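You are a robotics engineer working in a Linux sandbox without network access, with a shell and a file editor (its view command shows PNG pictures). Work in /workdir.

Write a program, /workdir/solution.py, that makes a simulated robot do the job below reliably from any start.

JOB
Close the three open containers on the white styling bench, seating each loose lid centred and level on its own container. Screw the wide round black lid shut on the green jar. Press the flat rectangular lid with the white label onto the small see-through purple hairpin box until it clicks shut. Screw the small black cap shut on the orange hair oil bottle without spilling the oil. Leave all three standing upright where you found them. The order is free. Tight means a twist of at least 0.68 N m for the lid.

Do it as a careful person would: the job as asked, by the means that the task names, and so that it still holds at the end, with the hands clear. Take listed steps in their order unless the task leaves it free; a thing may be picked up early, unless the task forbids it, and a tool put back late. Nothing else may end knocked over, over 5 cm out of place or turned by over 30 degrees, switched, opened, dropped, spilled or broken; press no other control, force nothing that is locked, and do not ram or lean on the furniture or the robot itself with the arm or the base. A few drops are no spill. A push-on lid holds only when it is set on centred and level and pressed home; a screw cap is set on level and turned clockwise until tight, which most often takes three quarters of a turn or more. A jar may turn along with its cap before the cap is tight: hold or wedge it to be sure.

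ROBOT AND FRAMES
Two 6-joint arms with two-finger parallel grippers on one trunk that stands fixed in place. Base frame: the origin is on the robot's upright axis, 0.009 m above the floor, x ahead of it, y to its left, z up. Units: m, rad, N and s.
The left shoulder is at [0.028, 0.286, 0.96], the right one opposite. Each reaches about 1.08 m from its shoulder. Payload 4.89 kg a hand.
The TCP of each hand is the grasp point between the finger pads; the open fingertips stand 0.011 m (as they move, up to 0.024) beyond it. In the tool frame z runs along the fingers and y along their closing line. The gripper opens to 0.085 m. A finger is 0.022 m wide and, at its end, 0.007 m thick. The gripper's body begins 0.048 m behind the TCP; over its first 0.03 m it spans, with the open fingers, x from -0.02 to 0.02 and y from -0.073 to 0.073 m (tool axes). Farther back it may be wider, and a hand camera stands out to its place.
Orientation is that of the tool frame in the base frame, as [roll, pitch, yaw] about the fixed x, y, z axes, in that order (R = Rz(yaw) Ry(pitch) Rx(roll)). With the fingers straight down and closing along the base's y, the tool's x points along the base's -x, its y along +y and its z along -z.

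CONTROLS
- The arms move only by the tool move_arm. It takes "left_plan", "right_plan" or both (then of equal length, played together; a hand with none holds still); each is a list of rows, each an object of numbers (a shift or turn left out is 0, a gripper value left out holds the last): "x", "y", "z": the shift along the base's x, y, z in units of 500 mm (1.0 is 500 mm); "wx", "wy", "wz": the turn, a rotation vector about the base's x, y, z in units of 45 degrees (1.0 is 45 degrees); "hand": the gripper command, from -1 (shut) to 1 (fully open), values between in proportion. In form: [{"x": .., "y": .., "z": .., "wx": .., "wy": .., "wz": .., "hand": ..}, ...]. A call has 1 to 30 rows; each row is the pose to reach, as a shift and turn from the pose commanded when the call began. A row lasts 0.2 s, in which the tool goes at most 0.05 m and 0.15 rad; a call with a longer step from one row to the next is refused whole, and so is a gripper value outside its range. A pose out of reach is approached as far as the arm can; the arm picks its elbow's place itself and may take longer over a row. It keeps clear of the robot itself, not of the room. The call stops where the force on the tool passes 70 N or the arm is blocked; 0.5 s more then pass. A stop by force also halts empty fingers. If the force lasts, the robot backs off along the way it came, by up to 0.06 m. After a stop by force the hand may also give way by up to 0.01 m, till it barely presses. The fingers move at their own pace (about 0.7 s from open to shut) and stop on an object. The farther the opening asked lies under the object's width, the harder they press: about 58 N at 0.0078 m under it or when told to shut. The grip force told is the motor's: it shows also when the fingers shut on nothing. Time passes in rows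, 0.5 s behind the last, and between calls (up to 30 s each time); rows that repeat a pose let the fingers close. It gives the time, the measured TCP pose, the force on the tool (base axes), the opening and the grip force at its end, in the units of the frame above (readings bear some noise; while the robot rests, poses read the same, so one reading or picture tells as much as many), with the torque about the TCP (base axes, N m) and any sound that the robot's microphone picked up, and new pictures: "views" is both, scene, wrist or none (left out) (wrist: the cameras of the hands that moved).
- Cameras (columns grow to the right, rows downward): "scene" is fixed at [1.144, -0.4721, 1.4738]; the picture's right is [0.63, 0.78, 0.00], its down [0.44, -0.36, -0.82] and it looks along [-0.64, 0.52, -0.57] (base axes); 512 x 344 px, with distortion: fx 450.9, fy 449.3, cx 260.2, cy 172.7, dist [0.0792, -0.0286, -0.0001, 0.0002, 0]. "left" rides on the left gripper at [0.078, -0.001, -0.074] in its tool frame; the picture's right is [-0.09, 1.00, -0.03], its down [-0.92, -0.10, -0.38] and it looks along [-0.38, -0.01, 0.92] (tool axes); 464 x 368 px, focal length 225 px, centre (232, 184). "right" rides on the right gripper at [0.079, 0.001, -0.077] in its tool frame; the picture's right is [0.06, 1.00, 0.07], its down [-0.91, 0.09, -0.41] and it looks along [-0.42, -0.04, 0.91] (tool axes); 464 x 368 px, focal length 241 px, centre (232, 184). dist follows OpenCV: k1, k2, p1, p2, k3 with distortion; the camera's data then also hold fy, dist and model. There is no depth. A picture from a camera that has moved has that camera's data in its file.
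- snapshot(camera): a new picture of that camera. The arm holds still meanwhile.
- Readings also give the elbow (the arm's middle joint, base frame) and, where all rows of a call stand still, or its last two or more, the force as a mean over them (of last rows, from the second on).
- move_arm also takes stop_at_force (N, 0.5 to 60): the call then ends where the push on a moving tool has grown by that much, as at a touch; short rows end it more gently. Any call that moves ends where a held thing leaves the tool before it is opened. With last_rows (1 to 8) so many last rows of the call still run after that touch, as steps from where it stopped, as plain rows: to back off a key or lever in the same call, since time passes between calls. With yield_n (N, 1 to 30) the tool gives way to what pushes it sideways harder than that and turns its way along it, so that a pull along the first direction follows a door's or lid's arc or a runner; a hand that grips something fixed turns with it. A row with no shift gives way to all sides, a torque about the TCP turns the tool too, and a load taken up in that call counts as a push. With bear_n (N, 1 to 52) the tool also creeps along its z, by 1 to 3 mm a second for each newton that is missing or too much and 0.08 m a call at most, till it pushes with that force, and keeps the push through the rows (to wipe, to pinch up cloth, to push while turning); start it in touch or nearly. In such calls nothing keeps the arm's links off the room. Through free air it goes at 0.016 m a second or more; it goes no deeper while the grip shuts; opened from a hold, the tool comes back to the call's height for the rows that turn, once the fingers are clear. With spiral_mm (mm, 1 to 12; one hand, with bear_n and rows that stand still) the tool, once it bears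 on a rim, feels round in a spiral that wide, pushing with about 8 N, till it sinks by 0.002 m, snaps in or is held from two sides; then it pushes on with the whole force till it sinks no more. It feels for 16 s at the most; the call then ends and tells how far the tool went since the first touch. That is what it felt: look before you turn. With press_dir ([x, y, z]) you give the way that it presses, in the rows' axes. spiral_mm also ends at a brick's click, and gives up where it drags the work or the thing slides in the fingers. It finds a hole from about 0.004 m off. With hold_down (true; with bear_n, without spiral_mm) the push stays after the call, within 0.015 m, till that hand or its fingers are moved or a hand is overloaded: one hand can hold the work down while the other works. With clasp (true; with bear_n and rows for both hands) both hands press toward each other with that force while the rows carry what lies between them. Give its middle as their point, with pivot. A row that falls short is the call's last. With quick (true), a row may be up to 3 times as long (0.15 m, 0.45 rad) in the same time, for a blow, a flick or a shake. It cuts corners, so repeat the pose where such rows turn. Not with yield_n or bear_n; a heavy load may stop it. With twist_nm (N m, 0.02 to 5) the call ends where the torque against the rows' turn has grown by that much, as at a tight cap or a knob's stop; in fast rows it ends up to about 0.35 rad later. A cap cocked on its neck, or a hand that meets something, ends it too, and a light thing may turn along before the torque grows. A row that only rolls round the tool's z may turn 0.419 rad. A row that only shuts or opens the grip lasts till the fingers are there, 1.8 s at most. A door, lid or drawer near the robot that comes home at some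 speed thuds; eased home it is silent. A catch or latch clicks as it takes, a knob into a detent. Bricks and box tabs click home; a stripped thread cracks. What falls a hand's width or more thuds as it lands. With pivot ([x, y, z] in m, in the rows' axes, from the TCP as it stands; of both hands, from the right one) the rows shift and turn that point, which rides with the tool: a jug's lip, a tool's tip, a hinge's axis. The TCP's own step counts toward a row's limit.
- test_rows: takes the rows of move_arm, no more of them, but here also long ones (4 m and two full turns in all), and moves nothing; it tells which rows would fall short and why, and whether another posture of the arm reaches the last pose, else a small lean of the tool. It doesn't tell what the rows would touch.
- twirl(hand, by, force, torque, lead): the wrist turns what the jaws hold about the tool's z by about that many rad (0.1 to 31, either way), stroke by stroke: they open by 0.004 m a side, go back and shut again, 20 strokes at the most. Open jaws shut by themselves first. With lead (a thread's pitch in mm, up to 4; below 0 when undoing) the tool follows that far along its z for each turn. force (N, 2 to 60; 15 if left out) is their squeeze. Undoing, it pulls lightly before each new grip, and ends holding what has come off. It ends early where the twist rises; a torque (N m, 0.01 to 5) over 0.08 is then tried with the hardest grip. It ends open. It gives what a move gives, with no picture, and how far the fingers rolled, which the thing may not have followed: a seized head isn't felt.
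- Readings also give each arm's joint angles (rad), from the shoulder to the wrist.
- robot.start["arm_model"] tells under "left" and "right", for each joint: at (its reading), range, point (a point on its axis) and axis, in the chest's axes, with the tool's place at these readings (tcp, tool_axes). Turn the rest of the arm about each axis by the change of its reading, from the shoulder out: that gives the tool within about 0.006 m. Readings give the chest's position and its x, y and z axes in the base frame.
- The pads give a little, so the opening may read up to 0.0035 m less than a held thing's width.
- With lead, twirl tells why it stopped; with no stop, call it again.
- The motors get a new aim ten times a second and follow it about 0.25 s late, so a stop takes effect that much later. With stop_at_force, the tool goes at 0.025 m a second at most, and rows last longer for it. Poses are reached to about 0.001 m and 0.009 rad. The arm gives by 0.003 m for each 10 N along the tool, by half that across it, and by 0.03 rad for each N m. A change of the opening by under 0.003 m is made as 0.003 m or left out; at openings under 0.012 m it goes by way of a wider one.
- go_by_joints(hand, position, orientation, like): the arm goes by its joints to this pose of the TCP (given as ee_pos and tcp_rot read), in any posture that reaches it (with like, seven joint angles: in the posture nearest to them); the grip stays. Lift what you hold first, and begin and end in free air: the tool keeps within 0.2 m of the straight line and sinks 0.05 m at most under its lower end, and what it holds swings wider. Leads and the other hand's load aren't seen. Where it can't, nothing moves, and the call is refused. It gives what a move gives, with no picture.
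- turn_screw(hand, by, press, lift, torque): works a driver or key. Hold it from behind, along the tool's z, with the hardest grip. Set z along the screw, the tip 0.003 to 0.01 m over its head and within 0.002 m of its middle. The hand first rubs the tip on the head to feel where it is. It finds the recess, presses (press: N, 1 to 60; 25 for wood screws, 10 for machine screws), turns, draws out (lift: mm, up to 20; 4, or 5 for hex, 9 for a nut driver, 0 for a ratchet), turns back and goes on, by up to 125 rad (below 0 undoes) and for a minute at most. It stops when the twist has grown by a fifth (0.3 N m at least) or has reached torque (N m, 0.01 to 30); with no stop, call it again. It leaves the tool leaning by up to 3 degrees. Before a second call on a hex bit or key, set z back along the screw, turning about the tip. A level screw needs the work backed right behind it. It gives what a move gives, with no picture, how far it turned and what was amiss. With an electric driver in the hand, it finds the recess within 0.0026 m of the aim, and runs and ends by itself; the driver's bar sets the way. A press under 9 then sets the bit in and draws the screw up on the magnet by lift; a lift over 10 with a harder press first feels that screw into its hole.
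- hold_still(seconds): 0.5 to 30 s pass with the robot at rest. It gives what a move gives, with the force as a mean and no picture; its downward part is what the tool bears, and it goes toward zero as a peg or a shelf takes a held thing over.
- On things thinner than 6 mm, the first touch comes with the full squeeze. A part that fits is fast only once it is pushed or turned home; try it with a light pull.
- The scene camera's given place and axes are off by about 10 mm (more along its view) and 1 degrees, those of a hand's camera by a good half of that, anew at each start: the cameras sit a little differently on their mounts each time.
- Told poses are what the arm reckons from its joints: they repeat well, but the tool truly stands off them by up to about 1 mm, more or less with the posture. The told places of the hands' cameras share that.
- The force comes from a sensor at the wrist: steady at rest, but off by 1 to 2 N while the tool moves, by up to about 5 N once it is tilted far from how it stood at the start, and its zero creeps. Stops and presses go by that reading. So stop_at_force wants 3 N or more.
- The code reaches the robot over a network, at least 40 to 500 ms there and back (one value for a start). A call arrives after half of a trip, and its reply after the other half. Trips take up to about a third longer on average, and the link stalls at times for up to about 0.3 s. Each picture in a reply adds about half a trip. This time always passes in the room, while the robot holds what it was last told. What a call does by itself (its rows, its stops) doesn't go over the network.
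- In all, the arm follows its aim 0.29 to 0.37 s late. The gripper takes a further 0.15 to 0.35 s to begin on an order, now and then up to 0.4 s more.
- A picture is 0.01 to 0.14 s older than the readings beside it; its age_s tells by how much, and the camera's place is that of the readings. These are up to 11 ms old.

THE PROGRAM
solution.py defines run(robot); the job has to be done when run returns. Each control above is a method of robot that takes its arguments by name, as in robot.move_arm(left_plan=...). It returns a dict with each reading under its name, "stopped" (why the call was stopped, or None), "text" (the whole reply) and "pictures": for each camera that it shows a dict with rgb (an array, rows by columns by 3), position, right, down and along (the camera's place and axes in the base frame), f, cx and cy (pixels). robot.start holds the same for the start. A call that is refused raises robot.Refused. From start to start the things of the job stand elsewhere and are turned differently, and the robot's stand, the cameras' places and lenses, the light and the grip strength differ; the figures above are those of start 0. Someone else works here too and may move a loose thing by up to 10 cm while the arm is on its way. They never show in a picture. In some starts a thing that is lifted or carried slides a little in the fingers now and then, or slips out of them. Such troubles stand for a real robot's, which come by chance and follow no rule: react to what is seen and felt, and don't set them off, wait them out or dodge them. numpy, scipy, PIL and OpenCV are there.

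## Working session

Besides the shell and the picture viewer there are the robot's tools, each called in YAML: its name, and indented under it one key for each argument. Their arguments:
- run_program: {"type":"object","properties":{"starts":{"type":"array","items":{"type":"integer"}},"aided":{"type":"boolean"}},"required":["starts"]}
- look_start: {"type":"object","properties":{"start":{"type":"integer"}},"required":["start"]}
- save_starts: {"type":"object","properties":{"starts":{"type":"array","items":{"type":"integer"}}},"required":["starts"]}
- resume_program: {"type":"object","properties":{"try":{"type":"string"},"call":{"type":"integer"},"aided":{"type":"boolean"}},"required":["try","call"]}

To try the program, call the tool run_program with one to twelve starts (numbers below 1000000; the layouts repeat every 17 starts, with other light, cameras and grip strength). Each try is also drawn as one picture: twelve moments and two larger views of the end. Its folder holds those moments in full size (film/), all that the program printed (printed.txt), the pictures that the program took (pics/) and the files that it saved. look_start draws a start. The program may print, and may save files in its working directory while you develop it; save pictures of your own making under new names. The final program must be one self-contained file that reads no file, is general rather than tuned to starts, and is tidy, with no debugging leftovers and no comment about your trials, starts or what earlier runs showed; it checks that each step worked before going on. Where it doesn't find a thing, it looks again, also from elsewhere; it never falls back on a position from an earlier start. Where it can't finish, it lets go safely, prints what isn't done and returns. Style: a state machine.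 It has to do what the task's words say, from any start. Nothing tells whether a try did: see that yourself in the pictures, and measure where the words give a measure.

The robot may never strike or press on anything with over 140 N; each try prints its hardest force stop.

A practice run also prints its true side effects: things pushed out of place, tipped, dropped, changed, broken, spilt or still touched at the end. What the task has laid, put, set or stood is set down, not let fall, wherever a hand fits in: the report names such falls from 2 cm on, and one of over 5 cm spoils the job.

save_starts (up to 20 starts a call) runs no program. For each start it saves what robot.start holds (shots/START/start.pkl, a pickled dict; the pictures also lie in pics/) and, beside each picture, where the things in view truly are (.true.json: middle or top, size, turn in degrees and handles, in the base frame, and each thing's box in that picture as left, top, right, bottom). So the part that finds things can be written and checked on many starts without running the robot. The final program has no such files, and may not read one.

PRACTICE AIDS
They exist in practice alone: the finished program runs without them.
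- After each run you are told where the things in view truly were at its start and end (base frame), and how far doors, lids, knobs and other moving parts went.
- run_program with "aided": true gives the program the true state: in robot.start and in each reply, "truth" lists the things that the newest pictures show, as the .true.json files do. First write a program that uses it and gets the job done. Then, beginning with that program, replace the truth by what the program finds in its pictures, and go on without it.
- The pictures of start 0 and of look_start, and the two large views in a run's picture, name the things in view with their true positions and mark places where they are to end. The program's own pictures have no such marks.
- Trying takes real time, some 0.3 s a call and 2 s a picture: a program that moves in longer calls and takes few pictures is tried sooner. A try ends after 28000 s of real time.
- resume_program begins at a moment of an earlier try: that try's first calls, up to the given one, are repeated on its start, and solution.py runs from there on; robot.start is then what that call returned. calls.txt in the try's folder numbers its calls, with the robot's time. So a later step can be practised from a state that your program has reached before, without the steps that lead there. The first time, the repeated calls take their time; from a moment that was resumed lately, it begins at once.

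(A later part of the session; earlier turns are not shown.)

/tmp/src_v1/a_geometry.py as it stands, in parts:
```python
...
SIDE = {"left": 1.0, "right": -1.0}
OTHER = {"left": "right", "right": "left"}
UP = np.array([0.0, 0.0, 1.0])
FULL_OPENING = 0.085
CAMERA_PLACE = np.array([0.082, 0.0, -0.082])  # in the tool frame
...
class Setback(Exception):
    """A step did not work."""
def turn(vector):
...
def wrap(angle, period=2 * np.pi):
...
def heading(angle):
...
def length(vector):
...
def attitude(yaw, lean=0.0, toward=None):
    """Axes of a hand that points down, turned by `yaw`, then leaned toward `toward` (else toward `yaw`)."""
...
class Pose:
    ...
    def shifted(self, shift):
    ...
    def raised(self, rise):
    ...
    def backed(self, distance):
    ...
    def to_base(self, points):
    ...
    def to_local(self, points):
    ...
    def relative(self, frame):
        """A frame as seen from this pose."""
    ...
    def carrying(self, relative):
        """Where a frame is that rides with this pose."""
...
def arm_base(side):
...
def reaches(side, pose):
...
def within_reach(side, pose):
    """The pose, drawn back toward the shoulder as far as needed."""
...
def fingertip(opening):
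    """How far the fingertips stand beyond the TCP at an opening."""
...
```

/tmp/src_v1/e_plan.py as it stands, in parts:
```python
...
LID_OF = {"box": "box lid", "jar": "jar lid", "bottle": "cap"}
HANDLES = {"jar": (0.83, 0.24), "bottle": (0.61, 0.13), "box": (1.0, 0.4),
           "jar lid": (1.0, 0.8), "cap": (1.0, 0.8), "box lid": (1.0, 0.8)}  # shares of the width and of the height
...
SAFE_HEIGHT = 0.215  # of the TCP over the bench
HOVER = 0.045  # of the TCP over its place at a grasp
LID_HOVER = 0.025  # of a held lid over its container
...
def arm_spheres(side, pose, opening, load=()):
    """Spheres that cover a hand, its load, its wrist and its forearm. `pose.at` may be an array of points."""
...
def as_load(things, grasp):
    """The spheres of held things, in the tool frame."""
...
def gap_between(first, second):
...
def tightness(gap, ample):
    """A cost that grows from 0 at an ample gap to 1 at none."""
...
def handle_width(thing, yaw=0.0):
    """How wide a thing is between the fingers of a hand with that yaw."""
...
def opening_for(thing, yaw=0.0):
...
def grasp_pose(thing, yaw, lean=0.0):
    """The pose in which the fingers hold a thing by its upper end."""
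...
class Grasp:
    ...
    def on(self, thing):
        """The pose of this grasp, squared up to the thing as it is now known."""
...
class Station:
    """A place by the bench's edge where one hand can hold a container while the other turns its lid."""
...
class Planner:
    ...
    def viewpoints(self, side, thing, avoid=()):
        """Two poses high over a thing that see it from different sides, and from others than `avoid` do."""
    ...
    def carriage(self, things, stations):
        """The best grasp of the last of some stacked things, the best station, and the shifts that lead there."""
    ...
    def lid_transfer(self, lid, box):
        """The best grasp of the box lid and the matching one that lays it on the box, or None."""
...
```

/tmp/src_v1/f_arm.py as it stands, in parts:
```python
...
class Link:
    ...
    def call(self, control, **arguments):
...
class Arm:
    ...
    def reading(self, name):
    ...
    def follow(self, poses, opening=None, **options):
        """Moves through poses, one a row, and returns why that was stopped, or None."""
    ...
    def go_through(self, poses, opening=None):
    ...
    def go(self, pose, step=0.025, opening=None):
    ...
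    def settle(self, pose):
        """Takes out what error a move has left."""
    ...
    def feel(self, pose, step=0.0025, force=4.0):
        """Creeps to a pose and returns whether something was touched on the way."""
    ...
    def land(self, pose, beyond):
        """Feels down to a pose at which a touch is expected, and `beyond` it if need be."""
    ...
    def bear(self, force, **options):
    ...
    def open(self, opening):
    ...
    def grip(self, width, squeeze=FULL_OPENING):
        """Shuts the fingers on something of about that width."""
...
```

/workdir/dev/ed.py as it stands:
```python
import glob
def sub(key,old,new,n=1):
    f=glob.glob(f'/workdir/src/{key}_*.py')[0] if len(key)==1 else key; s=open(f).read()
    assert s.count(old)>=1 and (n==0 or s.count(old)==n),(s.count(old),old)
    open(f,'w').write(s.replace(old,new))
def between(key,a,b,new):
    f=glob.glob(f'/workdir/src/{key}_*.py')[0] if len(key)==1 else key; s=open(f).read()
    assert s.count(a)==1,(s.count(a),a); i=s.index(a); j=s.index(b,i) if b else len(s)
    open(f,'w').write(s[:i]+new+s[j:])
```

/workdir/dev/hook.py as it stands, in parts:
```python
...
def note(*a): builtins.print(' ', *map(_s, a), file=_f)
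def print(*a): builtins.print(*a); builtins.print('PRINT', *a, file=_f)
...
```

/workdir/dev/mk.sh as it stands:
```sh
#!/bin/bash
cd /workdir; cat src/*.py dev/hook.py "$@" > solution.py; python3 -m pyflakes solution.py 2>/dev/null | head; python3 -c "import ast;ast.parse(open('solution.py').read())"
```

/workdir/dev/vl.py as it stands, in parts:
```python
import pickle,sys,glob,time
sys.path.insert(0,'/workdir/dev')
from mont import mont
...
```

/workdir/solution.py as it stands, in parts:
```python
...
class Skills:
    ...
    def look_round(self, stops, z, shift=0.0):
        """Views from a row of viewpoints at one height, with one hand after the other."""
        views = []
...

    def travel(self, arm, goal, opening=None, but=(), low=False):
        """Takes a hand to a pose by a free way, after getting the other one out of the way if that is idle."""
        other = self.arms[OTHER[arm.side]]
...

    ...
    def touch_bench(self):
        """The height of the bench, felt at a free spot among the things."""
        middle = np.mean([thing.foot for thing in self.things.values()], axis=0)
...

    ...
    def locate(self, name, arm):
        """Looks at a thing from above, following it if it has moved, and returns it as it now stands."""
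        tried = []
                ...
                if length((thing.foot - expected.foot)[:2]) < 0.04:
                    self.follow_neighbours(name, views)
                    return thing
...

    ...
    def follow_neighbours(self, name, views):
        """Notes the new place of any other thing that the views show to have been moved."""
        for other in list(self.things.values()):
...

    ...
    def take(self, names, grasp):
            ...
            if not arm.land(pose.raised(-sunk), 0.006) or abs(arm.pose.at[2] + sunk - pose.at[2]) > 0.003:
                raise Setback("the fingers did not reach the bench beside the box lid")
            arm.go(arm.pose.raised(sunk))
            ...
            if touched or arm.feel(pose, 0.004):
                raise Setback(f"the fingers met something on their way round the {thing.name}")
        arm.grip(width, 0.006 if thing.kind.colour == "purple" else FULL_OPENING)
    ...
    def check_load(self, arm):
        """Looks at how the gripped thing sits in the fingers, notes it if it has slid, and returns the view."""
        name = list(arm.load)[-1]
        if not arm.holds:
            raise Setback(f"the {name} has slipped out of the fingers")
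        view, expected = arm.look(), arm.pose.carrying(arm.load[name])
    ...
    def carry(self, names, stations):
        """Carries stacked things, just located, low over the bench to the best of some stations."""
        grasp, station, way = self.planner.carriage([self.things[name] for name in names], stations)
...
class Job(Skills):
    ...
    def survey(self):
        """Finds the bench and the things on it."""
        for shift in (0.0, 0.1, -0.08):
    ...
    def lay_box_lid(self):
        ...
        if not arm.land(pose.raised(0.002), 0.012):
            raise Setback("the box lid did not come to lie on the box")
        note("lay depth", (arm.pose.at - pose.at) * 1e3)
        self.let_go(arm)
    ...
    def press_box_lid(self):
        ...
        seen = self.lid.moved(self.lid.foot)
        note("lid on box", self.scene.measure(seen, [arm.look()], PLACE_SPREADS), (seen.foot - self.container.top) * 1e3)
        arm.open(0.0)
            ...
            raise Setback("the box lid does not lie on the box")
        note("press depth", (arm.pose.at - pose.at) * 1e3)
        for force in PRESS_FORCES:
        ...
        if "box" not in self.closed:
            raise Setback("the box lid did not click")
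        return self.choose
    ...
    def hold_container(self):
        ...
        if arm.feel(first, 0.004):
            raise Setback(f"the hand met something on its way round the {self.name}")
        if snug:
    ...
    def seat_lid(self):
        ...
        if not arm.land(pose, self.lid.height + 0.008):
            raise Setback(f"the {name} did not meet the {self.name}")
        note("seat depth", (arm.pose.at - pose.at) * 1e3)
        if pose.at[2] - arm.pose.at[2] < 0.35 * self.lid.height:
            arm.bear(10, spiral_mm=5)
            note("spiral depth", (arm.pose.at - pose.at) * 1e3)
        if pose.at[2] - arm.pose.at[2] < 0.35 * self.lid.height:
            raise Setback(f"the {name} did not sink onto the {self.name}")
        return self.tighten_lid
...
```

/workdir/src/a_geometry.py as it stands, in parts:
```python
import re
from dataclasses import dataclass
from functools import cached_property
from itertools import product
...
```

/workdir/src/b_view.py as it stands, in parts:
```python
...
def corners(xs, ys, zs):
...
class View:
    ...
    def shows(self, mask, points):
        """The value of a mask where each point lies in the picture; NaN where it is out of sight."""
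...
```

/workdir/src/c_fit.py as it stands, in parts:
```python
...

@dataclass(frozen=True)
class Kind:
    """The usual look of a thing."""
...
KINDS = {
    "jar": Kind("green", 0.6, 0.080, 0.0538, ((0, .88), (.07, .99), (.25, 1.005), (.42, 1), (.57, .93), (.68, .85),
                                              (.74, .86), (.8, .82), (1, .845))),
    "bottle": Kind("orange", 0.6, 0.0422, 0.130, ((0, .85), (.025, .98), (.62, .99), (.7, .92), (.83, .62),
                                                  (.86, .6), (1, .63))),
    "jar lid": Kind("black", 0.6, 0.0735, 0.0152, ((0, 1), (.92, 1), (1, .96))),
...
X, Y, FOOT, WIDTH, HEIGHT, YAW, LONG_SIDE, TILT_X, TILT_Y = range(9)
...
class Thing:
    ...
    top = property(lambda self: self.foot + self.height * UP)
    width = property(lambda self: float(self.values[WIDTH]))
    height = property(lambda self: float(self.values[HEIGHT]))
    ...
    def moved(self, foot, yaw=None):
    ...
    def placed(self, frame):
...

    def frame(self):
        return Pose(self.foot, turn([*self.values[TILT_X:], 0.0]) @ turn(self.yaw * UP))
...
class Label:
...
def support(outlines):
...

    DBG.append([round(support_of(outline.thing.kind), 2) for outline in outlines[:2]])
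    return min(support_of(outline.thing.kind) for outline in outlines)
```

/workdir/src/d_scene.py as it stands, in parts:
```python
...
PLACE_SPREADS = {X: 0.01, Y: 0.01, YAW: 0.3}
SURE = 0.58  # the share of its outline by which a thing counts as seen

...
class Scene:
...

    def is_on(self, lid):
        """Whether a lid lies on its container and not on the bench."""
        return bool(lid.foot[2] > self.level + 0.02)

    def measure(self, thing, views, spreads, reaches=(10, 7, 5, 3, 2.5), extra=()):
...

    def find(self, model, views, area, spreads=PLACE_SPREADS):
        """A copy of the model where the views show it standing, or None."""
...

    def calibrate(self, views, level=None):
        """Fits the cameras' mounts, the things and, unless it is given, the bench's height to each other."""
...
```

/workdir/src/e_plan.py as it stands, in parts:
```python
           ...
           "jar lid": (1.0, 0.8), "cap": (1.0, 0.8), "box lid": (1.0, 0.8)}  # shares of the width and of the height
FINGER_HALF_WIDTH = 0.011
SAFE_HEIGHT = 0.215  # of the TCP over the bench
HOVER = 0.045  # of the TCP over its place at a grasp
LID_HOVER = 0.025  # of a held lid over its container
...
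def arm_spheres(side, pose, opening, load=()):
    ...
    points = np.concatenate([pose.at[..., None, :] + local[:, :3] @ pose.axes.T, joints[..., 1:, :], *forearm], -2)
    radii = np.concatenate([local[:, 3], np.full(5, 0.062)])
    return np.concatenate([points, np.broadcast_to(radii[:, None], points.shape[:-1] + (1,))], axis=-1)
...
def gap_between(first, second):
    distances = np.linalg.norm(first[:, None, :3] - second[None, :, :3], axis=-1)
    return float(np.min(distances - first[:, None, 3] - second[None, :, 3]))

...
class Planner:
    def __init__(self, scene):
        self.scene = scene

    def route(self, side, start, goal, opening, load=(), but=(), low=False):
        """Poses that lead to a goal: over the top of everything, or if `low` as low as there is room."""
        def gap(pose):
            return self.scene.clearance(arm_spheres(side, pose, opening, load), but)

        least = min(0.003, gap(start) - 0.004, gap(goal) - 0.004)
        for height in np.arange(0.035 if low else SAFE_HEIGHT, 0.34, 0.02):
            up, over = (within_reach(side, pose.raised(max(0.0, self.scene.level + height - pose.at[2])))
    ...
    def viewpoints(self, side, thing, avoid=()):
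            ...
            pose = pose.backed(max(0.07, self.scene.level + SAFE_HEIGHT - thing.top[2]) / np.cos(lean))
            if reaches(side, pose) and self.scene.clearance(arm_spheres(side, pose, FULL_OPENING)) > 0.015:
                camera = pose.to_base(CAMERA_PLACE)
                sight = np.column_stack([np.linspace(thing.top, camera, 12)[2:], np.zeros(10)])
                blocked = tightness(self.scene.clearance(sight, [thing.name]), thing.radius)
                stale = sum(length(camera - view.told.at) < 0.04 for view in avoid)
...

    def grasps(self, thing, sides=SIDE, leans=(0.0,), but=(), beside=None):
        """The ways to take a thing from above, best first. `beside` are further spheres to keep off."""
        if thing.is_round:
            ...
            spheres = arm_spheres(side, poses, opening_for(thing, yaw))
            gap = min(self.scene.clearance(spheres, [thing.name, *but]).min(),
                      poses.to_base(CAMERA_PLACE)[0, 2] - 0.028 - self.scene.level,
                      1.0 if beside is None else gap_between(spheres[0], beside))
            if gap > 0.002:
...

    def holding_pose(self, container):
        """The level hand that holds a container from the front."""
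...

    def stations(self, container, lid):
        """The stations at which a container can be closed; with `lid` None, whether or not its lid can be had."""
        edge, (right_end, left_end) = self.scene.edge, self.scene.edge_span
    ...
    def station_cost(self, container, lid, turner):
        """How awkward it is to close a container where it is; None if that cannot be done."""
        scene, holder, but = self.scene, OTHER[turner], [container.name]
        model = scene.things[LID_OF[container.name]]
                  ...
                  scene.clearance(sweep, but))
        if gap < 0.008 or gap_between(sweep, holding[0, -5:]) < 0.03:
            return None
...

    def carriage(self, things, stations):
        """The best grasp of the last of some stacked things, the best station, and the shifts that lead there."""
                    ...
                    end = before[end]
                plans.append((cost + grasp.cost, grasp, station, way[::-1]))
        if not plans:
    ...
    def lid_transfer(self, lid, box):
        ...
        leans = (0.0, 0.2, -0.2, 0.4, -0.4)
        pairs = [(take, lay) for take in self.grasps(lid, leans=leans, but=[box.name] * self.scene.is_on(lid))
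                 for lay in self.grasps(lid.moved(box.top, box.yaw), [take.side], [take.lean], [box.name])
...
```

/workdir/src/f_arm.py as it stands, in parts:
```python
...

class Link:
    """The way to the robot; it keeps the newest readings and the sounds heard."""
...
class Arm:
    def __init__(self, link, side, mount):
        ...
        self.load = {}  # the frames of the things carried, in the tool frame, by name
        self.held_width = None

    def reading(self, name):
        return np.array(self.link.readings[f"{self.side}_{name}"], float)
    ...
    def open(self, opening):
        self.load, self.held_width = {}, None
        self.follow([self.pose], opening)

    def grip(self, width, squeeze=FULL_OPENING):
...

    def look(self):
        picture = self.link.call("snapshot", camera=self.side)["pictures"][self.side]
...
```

```bash
cd /workdir && cat > /tmp/e.py <<'EOF'
import sys; sys.path.insert(0,'/workdir/dev')
from ed import *
sub('c','''    DBG.append([round(support_of(outline.thing.kind), 2) for outline in outlines[:2]])
''','')
sub('c','''    width = property(''','''    middle = property(lambda self: self.frame().to_base(self.height / 2 * UP))
    width = property(''')
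sub('c','''    def frame(self):''','''    def tipped(self, tilt):
        """A copy turned about its middle."""
        axes = turn(tilt) @ self.frame().axes
        return self.placed(Pose(self.middle - self.height / 2 * axes[:, 2], axes))

    def frame(self):''')
# scene
sub('d','''SURE = 0.58''','''POSE_SPREADS = {**PLACE_SPREADS, FOOT: 0.015, TILT_X: 0.3, TILT_Y: 0.3}
SURE = 0.58''')
sub('d','''    def is_on(self, lid):
        """Whether a lid lies on its container and not on the bench."""
        return bool(lid.foot[2] > self.level + 0.02)
''','''    def is_raised(self, thing):
        """Whether a thing lies on another and not on the bench."""
        return bool(thing.foot[2] > self.level + 0.004)

    def inset(self, points):
        """How far points lie inside the bench's front edge and its ends."""
        ahead, along, _ = np.moveaxis(self.edge.to_local(points), -1, 0)
        return np.minimum(ahead, np.minimum(along - self.edge_span[0], self.edge_span[1] - along))
''')
between('d','''    def find(self, model''','''    def calibrate(''','''    def best_fit(self, guesses, views, spreads):
        """Fits guesses at one thing and returns the one that shows best, or None, with its mark."""
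        best, best_mark = None, SURE
        for thing in guesses:
            width, height = thing.width, thing.height
            mark = self.measure(thing, views, spreads)
            mark -= 2 * abs(thing.width / width - 1) + abs(thing.height / height - 1) / 2
            taken = any(other.distance(thing.foot) < -0.003 and abs(other.foot[2] - thing.foot[2]) < 0.01
                        for other in self.things.values() if other.name != thing.name)
            if mark > best_mark and not taken and thing.vertices()[:, 2].min() > self.level - 0.006:
                best, best_mark = thing, mark
        return best, best_mark

    def find(self, model, views, area, spreads=PLACE_SPREADS):
        """A copy of the model, upright and as high as that, where the views show it; or None."""
        return self.best_fit([model.moved(model.foot), *likely_places(model, views, area, 5)], views, spreads)[0]

    def find_fallen(self, lid, views, area):
        """A copy of a lid where the views show it, be it tilted or on top of something; or None."""
        seeds = [seed for height in np.arange(0, 0.065, 0.015)
                 for seed in likely_places(lid.moved((self.level + height) * UP), views, area, 2)]
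        tilts = [(0.0, 0.0), *product((0.6, 1.3), np.arange(4) * np.pi / 2)]
        guesses = [seed.tipped(angle * heading(seed.yaw + way)) for seed in seeds for angle, way in tilts]
        found, mark = self.best_fit([lid.placed(lid.frame()), *guesses], views, POSE_SPREADS)
        if found is None:
            return None
        for height in (self.level, found.foot[2]):
            flat = found.moved([*found.foot[:2], height])
            if self.measure(flat, views, PLACE_SPREADS) > mark - 0.08:
                return flat
        return found

    @staticmethod
    def has_left(thing, views):
        """Whether the views have a thing's place in sight and show none of its colour there."""
        inside = (thing.vertices() + thing.middle) / 2
        colour = np.array([view.shows(thing.kind.colour, inside) for view in views])
        return np.isfinite(colour).mean() > 0.4 and np.nanmean(colour) < 0.15

''')
# planner
sub('e','''    distances = np.linalg.norm(first[:, None, :3] - second[None, :, :3], axis=-1)
    return float(np.min(distances - first[:, None, 3] - second[None, :, 3]))''','''    distances = np.linalg.norm(first[..., None, :3] - second[:, :3], axis=-1)
    return np.min(distances - first[..., None, 3] - second[:, 3], axis=(-2, -1))''')
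sub('e','''    def __init__(self, scene):
        self.scene = scene
''','''    """Plans for one arm. `beside` are spheres to keep off, such as those of the other arm."""

    def __init__(self, scene, beside=None):
        self.scene, self.beside = scene, beside

    def gap(self, spheres, but=()):
        gap = self.scene.clearance(spheres, but)
        return gap if self.beside is None else np.minimum(gap, gap_between(spheres, self.beside))
''')
sub('e','''            return self.scene.clearance(arm_spheres(side, pose, opening, load), but)''','''            return self.gap(arm_spheres(side, pose, opening, load), but)''')
sub('e','''self.scene.clearance(arm_spheres(side, pose, FULL_OPENING))''','''self.gap(arm_spheres(side, pose, FULL_OPENING))''')
sub('e','''self.scene.clearance(sight, [thing.name])''','''self.gap(sight, [thing.name])''')
sub('e','''    def grasps(self, thing, sides=SIDE, leans=(0.0,), but=(), beside=None):
        """The ways to take a thing from above, best first. `beside` are further spheres to keep off."""''','''    def grasps(self, thing, sides=SIDE, leans=(0.0,), but=()):
        """The ways to take an upright thing from above, best first."""''')
sub('e','''            gap = min(self.scene.clearance(spheres, [thing.name, *but]).min(),
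                      poses.to_base(CAMERA_PLACE)[0, 2] - 0.028 - self.scene.level,
                      1.0 if beside is None else gap_between(spheres[0], beside))''','''            gap = min(self.gap(spheres, [thing.name, *but]).min(), self.headroom(spheres[0, -6:]))''')
sub('e','''    def route(self''','''    def headroom(self, spheres):
        """The least gap between spheres and the bench top."""
        return float(np.min(spheres[:, 2] - spheres[:, 3])) - self.scene.level

    def route(self''')
sub('e','self.headroom(spheres[0, -6:])','self.headroom(spheres[0, FINGER_SPHERES:])')
sub('e','''FINGER_HALF_WIDTH = 0.011
''','''FINGER_HALF_WIDTH = 0.011
FINGER_SPHERES, ARM_SPHERES = 12, 5  # how many of the spheres of an arm cover its fingers, its wrist and forearm
''')
sub('e','np.full(5, 0.062)','np.full(ARM_SPHERES, 0.062)')
sub('e','holding[0, -5:]','holding[0, -ARM_SPHERES:]')
between('e','''    def holding_pose(''','''    def stations(''','''    def righting(self, lid):
        """For a lid in any attitude: a hand, its pose round the lid, and the axes with which it lays the lid flat."""
        frame, options = lid.frame(), []
        if not lid.is_round:
            closings = [sign * frame.axes[:, axis] for sign, axis in product((1, -1), (0, 1))]
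        elif lid.tilt:
            closings = [sign * np.array([*lid.values[TILT_X:], 0.0]) / lid.tilt for sign in (1, -1)]
        else:
            closings = heading(np.arange(12) * np.pi / 6)
        for side, closing, lean, up in product(SIDE, closings, np.linspace(-0.8, 0.8, 9), (0.0, 0.012, 0.024)):
            yaw = np.arctan2(-closing[0], closing[1])
            axes = turn(-lean * closing) @ turn(np.arcsin(closing[2]) * heading(yaw)) @ attitude(yaw)
            uphill = np.cross(closing, frame.axes[:, 2])
            width = handle_width(lid, yaw)
            if abs(yaw) > 2.4 or up and (lid.is_round or not lid.tilt) or width > FULL_OPENING - 0.003:
                continue
            pose = Pose(lid.middle + up * np.sign(uphill[2]) * uphill, axes).backed(fingertip(width) - 0.008)
            tips = pose.to_base(corners((-0.011, 0.011), (-width / 2, width / 2), [fingertip(width)]))
            pose = pose.raised(max(0.0, self.scene.level + 0.0015 - tips[:, 2].min()))
            way = pose.backed(np.array([[0.0], [0.02], [HOVER]]))
            spheres = arm_spheres(side, way, opening_for(lid, yaw))
            gap = min(self.gap(spheres, [lid.name]).min(), self.headroom(spheres[0, FINGER_SPHERES:]))
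            if gap < 0 or not reaches(side, way).all():
                continue
            for left_over in (0.0, 0.3, 0.6):
                righted = turn(-np.array([*lid.values[TILT_X:], 0.0]) * max(0.0, 1 - left_over / (lid.tilt + 1e-9)))
                laying = Pose(np.array([*pose.at[:2], self.scene.level + 0.02]), righted @ axes)
                if reaches(side, laying) and self.headroom(arm_spheres(side, laying, width)[FINGER_SPHERES:]) > 0.01:
                    cost = tightness(gap, 0.015) + tightness(FULL_OPENING - width, 0.016) + left_over + 10 * up
                    options.append((cost + 0.3 * (lean ** 2 + length(laying.swing) ** 2), side, pose, laying.axes))
        if not options:
            raise Setback(f"the {lid.name} cannot be gripped where it lies")
        return min(options, key=lambda option: option[0])[1:]

    def free_spot(self, side, pose, opening, load=(), but=()):
        """A low pose, shifted across the bench to where there is room for the hand and its load."""
        poses = Pose(grid(around(pose.at, 0.24), 0.02, pose.at[2]).reshape(-1, 3), pose.axes)
        room = np.minimum(self.gap(arm_spheres(side, poses, opening, load), but), self.scene.inset(poses.at) - 0.04)
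        handy = reaches(side, poses.raised(HOVER)) & reaches(side, Pose(poses.at + [0.02, 0, HOVER], attitude(0.0)))
        merit = np.minimum(room, 0.04) - 0.05 * np.linalg.norm(poses.at - pose.at, axis=1) + handy
        return Pose(poses.at[merit.argmax()], pose.axes)

    def holding_pose(self, container):
        """The level hand that holds a container from the front; a very wide one short of its middle."""
        height = 0.0235 if container.name == "jar" else 0.35 * container.height
        short = np.sqrt(max(0.0, container.radius ** 2 - (FULL_OPENING / 2 - 0.0015) ** 2))
        return Pose(container.foot + height * UP, attitude(self.scene.edge_yaw, np.pi / 2)).backed(0.004 + short)

''')
sub('e','''        """The stations at which a container can be closed; with `lid` None, whether or not its lid can be had."""''','''        """The stations at which a container can be closed."""''')
between('e','''        scene, holder, but = self.scene, OTHER[turner], [container.name]''','''    def carriage(''','''        holder, but = OTHER[turner], [container.name]
        hold = self.holding_pose(container)
        approach = hold.backed(np.array([[0.0], [0.05], [0.1], [0.1]])).shifted(np.outer([0, 0, 0, 0.2], UP))
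        turning = [grasp_pose(shut_lid(lid, container), yaw) for yaw in np.arange(12) * np.pi / 6]
        if not (reaches(holder, approach).all() and reaches(turner, turning[0].raised(0.07))):
            return None
        holding = arm_spheres(holder, approach, FULL_OPENING)
        sweep = np.vstack([arm_spheres(turner, pose, opening_for(lid)) for pose in turning])
        gap = min(self.gap(container.spheres(), but), self.gap(holding, but).min(), self.gap(sweep, but))
        if gap < 0.008 or gap_between(sweep, holding[0, -ARM_SPHERES:]) < 0.03:
            return None
        occupied = np.vstack([holding[0], arm_spheres(holder, hold, container.width), container.spheres()])
        grasps = Planner(self.scene, occupied + [0, 0, 0, 0.008]).grasps(lid, [turner], but=but)
        if not grasps:
            return None
        off_centre = max(0.0, abs(container.foot[1] - 0.05 * SIDE[turner]) - 0.15)
        return 0.5 * tightness(gap, 0.03) + 1.5 * off_centre + grasps[0].cost + 0.2 * length(lid.foot - container.foot)

''')
sub('e','''@dataclass
class Grasp:''','''def shut_lid(lid, container):
    """A screw lid as it sits on its closed container."""
    return lid.moved(container.top + (0.004 - lid.height) * UP)


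@dataclass
class Grasp:''')
sub('e','but=[box.name] * self.scene.is_on(lid))','but=[box.name] * self.scene.is_raised(lid))')
# arm
sub('f','''        self.held_width = None

''','''        self.held_width, self.open_width = None, FULL_OPENING

''')
sub('f','''        self.load, self.held_width = {}, None
        self.follow([self.pose], opening)
''','''        self.load, self.held_width, self.open_width = {}, None, opening
        self.follow([self.pose], opening)
''')
sub('f','''    def look(self):''','''    def twirl(self, angle, torque):
        """Turns a screw lid clockwise, stroke by stroke. Returns how far that went and why it ended, if early."""
        self.load = {}
        reply = self.link.call("twirl", hand=self.side, by=angle, force=30, torque=torque,
                               lead=float(np.copysign(4, angle)))
        return abs(float(re.search(r"fingers rolled: (\\S+)", reply["text"])[1])), reply["stopped"]

    def twist(self, torque):
        """Turns what is gripped clockwise until it resists with that torque, and returns the torque reached."""
        slack, reached = self.reading("ft_torque")[2], [0.0]
        while len(reached) < 6 and reached[-1] < 0.92 * torque:
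            angle = max(0.012, (torque - reached[-1]) / TWIST_STIFFNESS)
            self.go(Pose(self.pose.at, turn(-angle * UP) @ self.pose.axes))
            reached.append(self.reading("ft_torque")[2] - slack)
        return max(reached)

    def look(self):''')
sub('f','''class Link:''','''TWIST_STIFFNESS = 17.0  # N m per rad, of two hands that turn against each other


class Link:''')
EOF
python3 /tmp/e.py
cat > src/g_job.py <<'EOF'
# --------------------------------------------------------------------------
# Skills: looking at, taking, carrying and setting down things
# --------------------------------------------------------------------------

# Viewpoints of the left hand as (x, y, yaw, lean); the right hand takes their mirror images.
FIRST_LOOKS = ((0.72, 0.25, -1.3, 0.25), (0.72, 0.25, -0.2, 0.45))
TOUR = ((0.70, 0.60, 0, 0.2), (0.86, 0.56, -1.5, 0), (0.86, 0.30, -1.5, 0), (0.84, 0.04, -1.5, 0),
        (0.70, 0.00, 0, 0.3), (0.82, 0.12, 1.3, 0), (0.86, 0.44, 1.5, 0), (0.72, 0.30, 0, 0.2))
FIRST_LOOK_HEIGHT = 1.24
TOUR_HEIGHT = 0.27  # over the bench


class Skills:
    def __init__(self, robot):
        self.link, self.scene = Link(robot), Scene()
        self.arms = {side: Arm(self.link, side, self.scene.mounts[side]) for side in SIDE}
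        self.holder = None  # the arm that holds a container from the front
        self.recent = []  # the views in which a thing was last located
        self.astray = set()  # the things that have fallen or gone

    things = property(lambda self: self.scene.things)

    @property
    def planner(self):
        arm = self.holder
        return Planner(self.scene, arm and arm_spheres(arm.side, arm.pose, arm.opening))

    # ---- moving about

    @staticmethod
    def parking_pose(side, z):
        return Pose(np.array([0.54, 0.48 * SIDE[side], z]), attitude(0.0))

    def nearest_arm(self, thing):
        return min(self.arms.values(), key=lambda arm: length(thing.foot - arm_base(arm.side)))

    def carried(self, arm, pose):
        """The things in a hand, as they would be with the hand at a pose."""
        return [self.things[name].placed(pose.carrying(frame)) for name, frame in arm.load.items()]

    def travel(self, arm, goal, opening=None, but=()):
        """Takes a hand to a pose by a free way, after getting the other one out of the way if that is idle."""
        other = self.arms[OTHER[arm.side]]
        if other is not self.holder:
            self.park(other)
        load = as_load(self.carried(arm, arm.pose), arm.pose)
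        widest = max(arm.opening, opening or 0.0)
        arm.go_through(self.planner.route(arm.side, arm.pose, goal, widest, load, [*but, *arm.load]))
        if opening is not None and abs(opening - arm.opening) > 0.002:
            arm.open(opening)

    def park(self, arm):
        goal = self.parking_pose(arm.side, self.scene.level + TOUR_HEIGHT)
        if length(arm.pose.at - goal.at) > 0.06:
            arm.go_through(self.planner.route(arm.side, arm.pose, goal, arm.opening))

    # ---- looking and feeling

    def look_round(self, stops, z, shift=0.0):
        """Views from a row of viewpoints at one height, with one hand after the other."""
        views = []
        for side, arm in self.arms.items():
            for x, y, yaw, lean in stops:
                pose = Pose(np.array([x, (y + shift) * SIDE[side], z]), attitude(yaw * SIDE[side], lean))
                arm.go(within_reach(side, pose), 0.04, FULL_OPENING)
                views.append(arm.look())
            arm.go(self.parking_pose(side, z), 0.04)
        return views

    def look_at(self, thing, arm, earlier=()):
        """Two new views of a thing from above."""
        views = []
        for pose in sorted(self.planner.viewpoints(arm.side, thing, earlier),
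                           key=lambda pose: abs(pose.yaw - arm.pose.yaw)):
            self.travel(arm, pose, FULL_OPENING)
            views.append(arm.look())
        return views

    def touch_bench(self):
        """The height of the bench, felt at a free spot among the things."""
        middle = np.mean([thing.foot for thing in self.things.values()], axis=0)
        arm = self.arms["left" if middle[1] > 0 else "right"]
        pose = self.planner.free_spot(arm.side, Pose(middle, attitude(0.0)).backed(fingertip(0.0)), 0.0)
        arm.open(0.0)
        self.travel(arm, pose.raised(HOVER))
        touched = arm.land(pose, 0.012)
        felt = arm.pose.at[2] - fingertip(0.0)
        arm.go(pose.raised(HOVER))
        return felt if touched and abs(felt - self.scene.level) < 0.008 else self.scene.level

    def locate(self, name, arm):
        """Looks at a thing from above, following it if it has moved, and returns it as it now stands."""
        tried = []
        for _ in range(3):
            known = self.things[name]
            self.recent = self.look_at(known, arm, tried)
            tried += self.recent
            area = around(known.foot, 0.16)
            thing = self.scene.find(known, self.recent, area) or self.scene.find(known, tried, area)
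            if thing:
                self.things[name], tried = thing, []
                if length(thing.foot - known.foot) < 0.04:
                    self.follow_neighbours(thing, self.recent)
                    return thing
        self.astray.add(name)
        raise Setback(f"the {name} is not near the place where it was")

    def follow_neighbours(self, thing, views):
        """Notes the new place of any other thing that the views show to have been moved."""
        for other in list(self.things.values()):
            if other is not thing and self.scene.has_left(other, views):
                self.things[other.name] = self.scene.find(other, views, around(other.foot, 0.14)) or other
                note("neighbour", other.name, (self.things[other.name].foot - other.foot) * 1e3)

    def confirm(self, name, view, tolerance=0.005):
        """Makes sure by a close view that a thing is where it should be, and returns it as it stands."""
        known = self.things[name]
        thing = known.moved(known.foot)
        mark = self.scene.measure(thing, [view], PLACE_SPREADS)
        note("confirm", name, mark, (thing.foot - known.foot) * 1e3)
        if mark < 0.4 or length(thing.foot - known.foot) > tolerance:
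            raise Setback(f"the {name} is not where it should be")
        if self.recent:
            self.scene.refine(thing, self.recent + [view])
        self.things[name], self.recent = thing, []
        return thing

    # ---- handling things

    def take(self, names, grasp):
        """Grips the last of some stacked things, which has just been located."""
        arm = self.arms[grasp.side]
        thing = self.things[names[-1]]
        if self.recent[0].mount is not arm.mount and length(self.locate(thing.name, arm).foot - thing.foot) > 0.006:
            raise Setback(f"the {thing.name} has been moved")
        opening, width = opening_for(thing, grasp.yaw), handle_width(thing, grasp.yaw)
        arm.open(opening)
        self.travel(arm, grasp.on(thing).raised(HOVER), but=names)
        thing = self.confirm(thing.name, arm.look())
        pose = grasp.on(thing)
        if thing.name == "box lid" and not self.scene.is_raised(thing):
            sunk = fingertip(width) - fingertip(opening) + 0.001
            if not arm.land(pose.raised(-sunk), 0.006) or abs(arm.pose.at[2] + sunk - pose.at[2]) > 0.003:
                raise Setback("the fingers did not reach the bench beside the box lid")
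            arm.go(arm.pose.raised(sunk))
        else:
            brink = pose.raised(HANDLES[thing.name][1] * thing.height + 0.002)
            touched = arm.feel(brink, 0.005)
            if not touched:
                arm.settle(brink)
            if touched or arm.feel(pose, 0.004):
                raise Setback(f"the fingers met something on their way round the {thing.name}")
        arm.grip(width, SQUEEZES[thing.name])
        before = thing.foot
        sizes = {WIDTH: 0.001, HEIGHT: 0.0003, LONG_SIDE: 0.02}
        mark = self.scene.measure(thing, [arm.look()], {X: 0.001, Y: 0.001, YAW: 0.03, **sizes})
        note("gripped", mark, (thing.foot - before) * 1e3, arm.pose.to_local(thing.foot) * 1e3, thing.width * 1e3)
        for name in names:
            self.things[name].values[[X, Y]] = thing.foot[:2]
            arm.load[name] = arm.pose.relative(self.things[name].frame())

    def check_load(self, arm):
        """Looks at how the gripped thing sits in the fingers, notes it if it has slid, and returns the view."""
        name = list(arm.load)[-1]
        view, expected = arm.look(), arm.pose.carrying(arm.load[name])
        if not arm.holds:
            raise Setback(f"the {name} has slipped out of the fingers")
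        thing = self.things[name].placed(expected)
        as_taken = self.scene.measure(thing, [view], {}, ())
        spreads = {X: 0.004, Y: 0.004, FOOT: 0.006, YAW: 0.05, TILT_X: 0.05, TILT_Y: 0.05}
        as_fitted = self.scene.measure(thing, [view], spreads, (22, 22, 16, 12, 8, 5, 3, 2.5))
        note("load", name, as_taken, as_fitted, (thing.foot - expected.at) @ arm.pose.axes * 1e3, np.degrees(thing.tilt))
        if as_fitted > max(SURE, as_taken + 0.2):
            arm.load = {other: arm.pose.relative(thing.frame().carrying(arm.load[name].relative(frame)))
                        for other, frame in arm.load.items()}
        return view

    def carry(self, names, stations):
        """Carries stacked things, just located, low over the bench to the best of some stations."""
        grasp, station, way = self.planner.carriage([self.things[name] for name in names], stations)
        arm = self.arms[grasp.side]
        self.take(names, grasp)
        arm.go_through([arm.pose.shifted(shift) for shift in way])
        self.check_load(arm)
        self.set_down(arm)
        return station

    def put_aside(self, arm, axes):
        """Sets what a hand carries on a free spot of the bench, with the hand turned to `axes`."""
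        pose = Pose(arm.pose.at, axes)
        things = self.carried(arm, pose)
        pose = pose.raised(-self.planner.headroom(things[0].spheres()))
        spot = self.planner.free_spot(arm.side, pose, arm.open_width, as_load(things, pose), list(arm.load))
        self.travel(arm, spot.raised(0.015))
        self.set_down(arm)

    def set_down(self, arm):
        """Lowers what a hand carries until it stands on the bench, and lets go."""
        lowest = self.carried(arm, arm.pose)[0]
        if not arm.feel(arm.pose.raised(-self.planner.headroom(lowest.spheres()) - 0.02), 0.0015):
            raise Setback(f"the {lowest.name} did not come to stand on the bench")
        self.let_go(arm, self.scene.level)

    def let_go(self, arm, level=None):
        """Opens a hand and lifts it clear. What it carried is noted as standing upright, at `level` if given."""
        things = self.carried(arm, arm.pose)
        for thing in things:
            sunk = 0.0 if level is None else things[0].foot[2] - level
            self.things[thing.name] = thing.moved([*things[0].foot[:2], thing.foot[2] - sunk])
        arm.open(arm.open_width)
        arm.go(within_reach(arm.side, arm.pose.raised(HOVER)), 0.015)


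# --------------------------------------------------------------------------
# The job, as a state machine: each state is a method that returns the next
# --------------------------------------------------------------------------

TIGHT = 0.68  # N m
SNUG = 0.5  # N m
TWISTS = {"jar": 1.3, "bottle": 1.0}  # N m
LEAST_TURN, MOST_TURN = 2.6, 9.5  # rad, of a lid that runs down its thread
PRESS_FORCES = (15, 30, 42, 52)  # N
PATIENCE = 4  # setbacks with one container before the others get their turn
SETBACKS_TO_CLOSE, SETBACKS_TO_PUT_BACK, SETBACKS_IN_ALL = 12, 16, 20  # for each container


class Job(Skills):
    def __init__(self, robot):
        super().__init__(robot)
        self.homes = {}  # where the containers that have been carried off were found
        self.closed = set()
        self.faults = []
        self.setbacks = dict.fromkeys([None, *LID_OF], 0)
        self.name = None  # of the container in work
        self.worker = None  # the arm that handles its lid
        self.laying = None  # the grasp with which the box lid is laid on

    container = property(lambda self: self.things[self.name])
    lid = property(lambda self: self.things[LID_OF[self.name]])

    def run(self):
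        state = self.survey
        while state:
            try:
                note("STATE", state.__name__, self.name)
                state = state()
            except Setback as setback:
                state = self.after_setback(setback, self.recover)
        self.report()

    def after_setback(self, reason, remedy):
        print(f"Setback: {reason}")
        self.setbacks[self.name] += 1
        return remedy if self.setbacks[self.name] < SETBACKS_IN_ALL else self.give_up

    def report(self):
        self.faults += [f"the {name} is not closed" for name in LID_OF if name not in self.closed]
        self.faults += [f"the {name} is not back in its place" for name in self.homes]
        print(f"Not done: {'; '.join(self.faults)}." if self.faults else "All three are closed and in their places.")

    # ---- deciding what to do

    def survey(self):
        """Finds the bench and the things on it."""
        for shift in (0.0, 0.1, -0.08):
            first = self.look_round(FIRST_LOOKS, FIRST_LOOK_HEIGHT, shift)
            jar = rough_jar(first)
            views = first + self.look_round(TOUR, jar.foot[2] + 0.26 if jar else FIRST_LOOK_HEIGHT, shift)
            missing = self.scene.map_out(views)
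            if not missing:
                break
        self.faults = [f"the {name} was not found" for name in missing]
        if not self.things:
            return None
        self.scene.calibrate(views, self.touch_bench())
        return self.choose

    def choose(self):
        """Picks the container to work on, and its next step."""
        waiting = [name for name, lid in LID_OF.items() if name not in self.closed
                   and {name, lid} <= set(self.things) and self.setbacks[name] < SETBACKS_TO_CLOSE]
        next_up = min(waiting, key=lambda name: self.setbacks[name] // PATIENCE, default=None)
        away = [name for name in self.homes if name != next_up and self.setbacks[name] < SETBACKS_TO_PUT_BACK]
        self.name = away[0] if away else next_up
        if self.name is None:
            return self.stand_clear
        if self.astray & {self.name, self.lid.name}:
            return self.search
        if away:
            return self.take_home
        if self.lid.tilt or self.scene.is_raised(self.lid) and self.name != "box":
            return self.shift_lid
        return self.fetch_box_lid if self.name == "box" else self.bring_to_edge

    def stand_clear(self):
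        for arm in self.arms.values():
            self.park(arm)
        return None

    # ---- the box

    def fetch_box_lid(self):
        """Takes the box lid."""
        transfer = self.planner.lid_transfer(self.lid, self.container)
        arm = self.arms[transfer[0].side] if transfer else self.nearest_arm(self.container)
        self.locate("box", arm)
        self.locate("box lid", arm)
        transfer = self.planner.lid_transfer(self.lid, self.container)
        if transfer is None:
            return self.after_setback("the box lid cannot be taken from where it lies to the box", self.shift_lid)
        taking, self.laying = transfer
        self.worker = self.arms[taking.side]
        self.take(["box lid"], taking)
        return self.lay_box_lid

    def lay_box_lid(self):
        """Lays the lid centred and level on the box."""
        arm, box = self.worker, self.container
        self.link.sounds.clear()
        self.travel(arm, self.laying.on(self.lid.moved(box.top, box.yaw)).raised(LID_HOVER))
        box = self.confirm("box", self.check_load(arm))
        lid = self.carried(arm, arm.pose)[0]
        pose = lid.moved(box.top, lid.yaw + wrap(box.yaw - lid.yaw, np.pi)).frame().holding(arm.load["box lid"])
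        if not arm.land(pose.raised(0.002), 0.012):
            raise Setback("the box lid did not come to lie on the box")
        note("lay depth", (arm.pose.at - pose.at) * 1e3)
        self.let_go(arm)
        return self.press_box_lid

    def press_box_lid(self):
        """Presses on the lid's middle, harder and harder, until it clicks."""
        arm, box = self.worker, self.container
        self.astray.add("box lid")
        lid = self.confirm("box lid", arm.look())
        note("lid on box", (lid.foot - box.top) * 1e3, np.degrees(wrap(lid.yaw - box.yaw, np.pi)))
        if length((lid.foot - box.top)[:2]) > 0.003 or abs(wrap(lid.yaw - box.yaw, np.pi)) > 0.07:
            raise Setback("the box lid does not lie centred on the box")
        arm.open(0.0)
        pose = Pose(box.top + 2 * lid.height * UP, arm.pose.axes).backed(fingertip(0.0))
        if not arm.land(pose, 0.008) or arm.pose.at[2] - pose.at[2] > 0.005 + 0.011 * length(pose.swing):
            raise Setback("the box lid does not lie level on the box")
        note("press depth", (arm.pose.at - pose.at) * 1e3)
        for force in PRESS_FORCES:
            arm.bear(force, press_dir=[0, 0, -1])
            if any("snap" in sound or "click" in sound for sound in self.link.sounds):
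                self.closed.add("box")
                break
        arm.go(pose.raised(HOVER))
        if "box" not in self.closed:
            raise Setback("the box lid did not click")
        self.astray.discard("box lid")
        return self.choose

    # ---- the jar and the bottle

    def bring_to_edge(self):
        """Sets the container where one hand can hold it from the front while the other one works."""
        container = self.locate(self.name, self.nearest_arm(self.container))
        stations = self.planner.stations(container, self.lid)
        if not stations:
            return self.after_setback(f"the {self.lid.name} lies awkwardly", self.shift_lid)
        here = [station for station in stations if length(station.foot - container.foot) < 1e-6]
        if here:
            station = min(here, key=lambda station: station.cost)
        else:
            self.homes.setdefault(self.name, container.foot)
            station = self.carry([self.name], stations)
        self.worker = self.arms[station.turner]
        return self.hold_container

    def hold_container(self):
        """Grips the container's body with a level hand."""
        arm, known = self.arms[OTHER[self.worker.side]], self.container
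        container = self.locate(self.name, arm)
        if length(container.foot - known.foot) > 0.015:
            raise Setback(f"the {self.name} has been moved")
        pose = self.planner.holding_pose(container)
        self.travel(arm, pose.backed(0.1))
        self.holder = arm
        arm.settle(pose.backed(container.radius + 0.02))
        if arm.feel(pose, 0.004):
            raise Setback(f"the hand met something on its way round the {self.name}")
        arm.grip(min(container.width, FULL_OPENING - 0.001) - 0.001)
        return self.fetch_lid

    def fetch_lid(self):
        """Takes the screw lid."""
        self.locate(self.name, self.worker)
        self.locate(self.lid.name, self.worker)
        grasps = self.planner.grasps(self.lid, [self.worker.side])
        if not grasps:
            raise Setback(f"the {self.lid.name} cannot be gripped while the {self.name} is held there")
        self.take([self.lid.name], grasps[0])
        return self.seat_lid

    def seat_lid(self):
        """Sets the lid centred and level on the neck."""
        arm, name = self.worker, self.lid.name
        on_rim = self.lid.moved(self.container.top).frame()
        self.travel(arm, on_rim.holding(arm.load[name]).raised(LID_HOVER))
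        self.check_load(arm)
        pose = on_rim.holding(arm.load[name])
        if not arm.land(pose, self.lid.height + 0.008):
            raise Setback(f"the {name} did not meet the {self.name}")
        note("seat depth", (arm.pose.at - pose.at) * 1e3)
        if pose.at[2] - arm.pose.at[2] < 0.35 * self.lid.height:
            arm.bear(10, spiral_mm=5)
            note("spiral depth", (arm.pose.at - pose.at) * 1e3)
        if pose.at[2] - arm.pose.at[2] < 0.35 * self.lid.height:
            raise Setback(f"the {name} did not sink onto the {self.name}")
        return self.screw_lid

    def screw_lid(self):
        """Turns the lid down until it is snug."""
        self.things[self.lid.name] = shut_lid(self.lid, self.container)
        turned, stopped = self.worker.twirl(MOST_TURN, SNUG)
        if turned < LEAST_TURN or "twist" not in (stopped or ""):
            return self.after_setback(f"the {self.lid.name} did not run down its thread", self.unscrew_lid)
        return self.tighten_lid

    def tighten_lid(self):
        """Twists the lid tight, measuring the torque."""
        self.worker.grip(self.lid.width)
        twist = self.worker.twist(TWISTS[self.name])
        print(f"The {self.lid.name} is tightened with {twist:.2f} N m.")
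        if twist < TIGHT:
            self.faults.append(f"the {self.lid.name} slips before it is tight")
        self.closed.add(self.name)
        self.let_go(self.worker)
        return self.release_container

    def release_container(self):
        """Opens the holding hand and draws it back."""
        arm, self.holder = self.holder, None
        if arm:
            arm.open(FULL_OPENING)
            arm.go(arm.pose.backed(0.1), 0.008)
        return self.choose

    def take_home(self):
        """Sets the container back where it was found."""
        names, home = [self.name, self.lid.name][:1 + (self.name in self.closed)], self.homes[self.name]
        top = self.locate(names[-1], self.nearest_arm(self.container.moved(home)))
        self.things[self.name] = self.container.moved([*top.foot[:2], self.scene.level])
        if length(self.container.foot - home) < 0.012:
            del self.homes[self.name]
        else:
            self.carry(names, [Station(home, 0.0)])
        return self.choose

    # ---- when something has gone wrong

    def recover(self):
        """Frees both hands."""
        for arm in self.arms.values():
            if arm.load and arm.holds:
                self.put_aside(arm, arm.pose.axes)
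            elif arm.load:
                self.astray.add(list(arm.load)[-1])
                self.let_go(arm, self.scene.level)
            elif arm is not self.holder and arm.pose.at[2] < self.scene.level + SAFE_HEIGHT - HOVER:
                self.let_go(arm)
        return self.release_container

    def search(self):
        """Looks for a thing that fell or has gone: near its last place, then all over the bench."""
        name = min(self.astray & {self.name, self.lid.name})
        self.astray.remove(name)
        known = self.things[name]
        find = self.scene.find if name == self.name or self.name in self.closed else self.scene.find_fallen
        views = self.look_at(known, self.nearest_arm(known))
        views += self.look_at(known, self.nearest_arm(known), views)
        thing = find(known, views, around(known.foot, 0.2))
        if thing is None:
            self.stand_clear()
            thing = find(known, self.look_round(TOUR, self.scene.level + TOUR_HEIGHT), WORK_AREA)
        if thing is None:
            self.setbacks[self.name] += PATIENCE - 2
            raise Setback(f"the {name} is nowhere to be seen")
        note("found", name, thing.middle * 1e3, np.degrees(thing.yaw), np.degrees(thing.tilt))
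        self.things[name] = thing
        return self.choose

    def shift_lid(self):
        """Lays a lid that lies tilted, on something or out of reach flat on a free spot."""
        lid = self.lid
        side, pose, laying = self.planner.righting(lid)
        arm = self.arms[side]
        self.astray.add(lid.name)
        arm.open(opening_for(lid, pose.yaw))
        self.travel(arm, pose.backed(HOVER), but=[lid.name])
        arm.settle(pose.backed(HOVER))
        if arm.feel(pose) and length(arm.pose.at - pose.at) > 0.004:
            raise Setback(f"the fingers met something on their way round the {lid.name}")
        arm.grip(handle_width(lid, pose.yaw), SQUEEZES[lid.name])
        arm.load[lid.name] = arm.pose.relative(lid.frame())
        if arm.feel(within_reach(side, arm.pose.raised(0.02)), force=8):
            arm.open(arm.open_width)
            raise Setback(f"the {lid.name} is stuck")
        self.put_aside(arm, laying)
        self.astray.remove(lid.name)
        return self.choose

    def unscrew_lid(self):
        """Takes off a lid that has not found its thread."""
        arm, lid = self.worker, self.lid
        arm.twirl(-MOST_TURN, 2 * TWISTS[self.name])
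        arm.grip(lid.width)
        arm.load[lid.name] = grasp_pose(lid, arm.pose.yaw).relative(lid.frame())
        if arm.feel(arm.pose.raised(LID_HOVER), force=10):
            arm.open(arm.open_width)
            raise Setback(f"the {lid.name} does not come off")
        return self.recover

    def give_up(self):
        """Lowers whatever is still held, lets go of it and lifts the hands clear."""
        for arm in sorted(self.arms.values(), key=lambda arm: arm is self.holder):
            with suppress(Setback):
                if arm.load and arm.holds:
                    self.set_down(arm)
                else:
                    self.let_go(arm)
        return None


def run(robot):
    Job(robot).run()
EOF
cat > /tmp/e.py <<'EOF'
import sys; sys.path.insert(0,'/workdir/dev')
from ed import *
sub('a','import re\n','import re\nfrom contextlib import suppress\n')
sub('e','''FINGER_HALF_WIDTH = 0.011
''','''SQUEEZES = {**dict.fromkeys(KINDS, FULL_OPENING), "box lid": 0.006}  # by how much the fingers undercut a width
FINGER_HALF_WIDTH = 0.011
''')
sub('e','''    def route(self, side, start, goal, opening, load=(), but=(), low=False):
        """Poses that lead to a goal: over the top of everything, or if `low` as low as there is room."""''','''    def route(self, side, start, goal, opening, load=(), but=()):
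        """Poses that lead to a goal: over the top of everything, or with a load as low as there is room."""''')
sub('e','0.035 if low else SAFE_HEIGHT','0.035 if load else SAFE_HEIGHT')
sub('e','''                plans.append((cost + grasp.cost, grasp, station, way[::-1]))''','''                smooth = ndimage.uniform_filter1d(np.array(way[::-1]), 3, axis=0, mode="nearest")
                plans.append((cost + grasp.cost, grasp, station, [way[-1], *smooth, way[0]]))''')
EOF
python3 /tmp/e.py; dev/mk.sh
```

```text
(no output)
```

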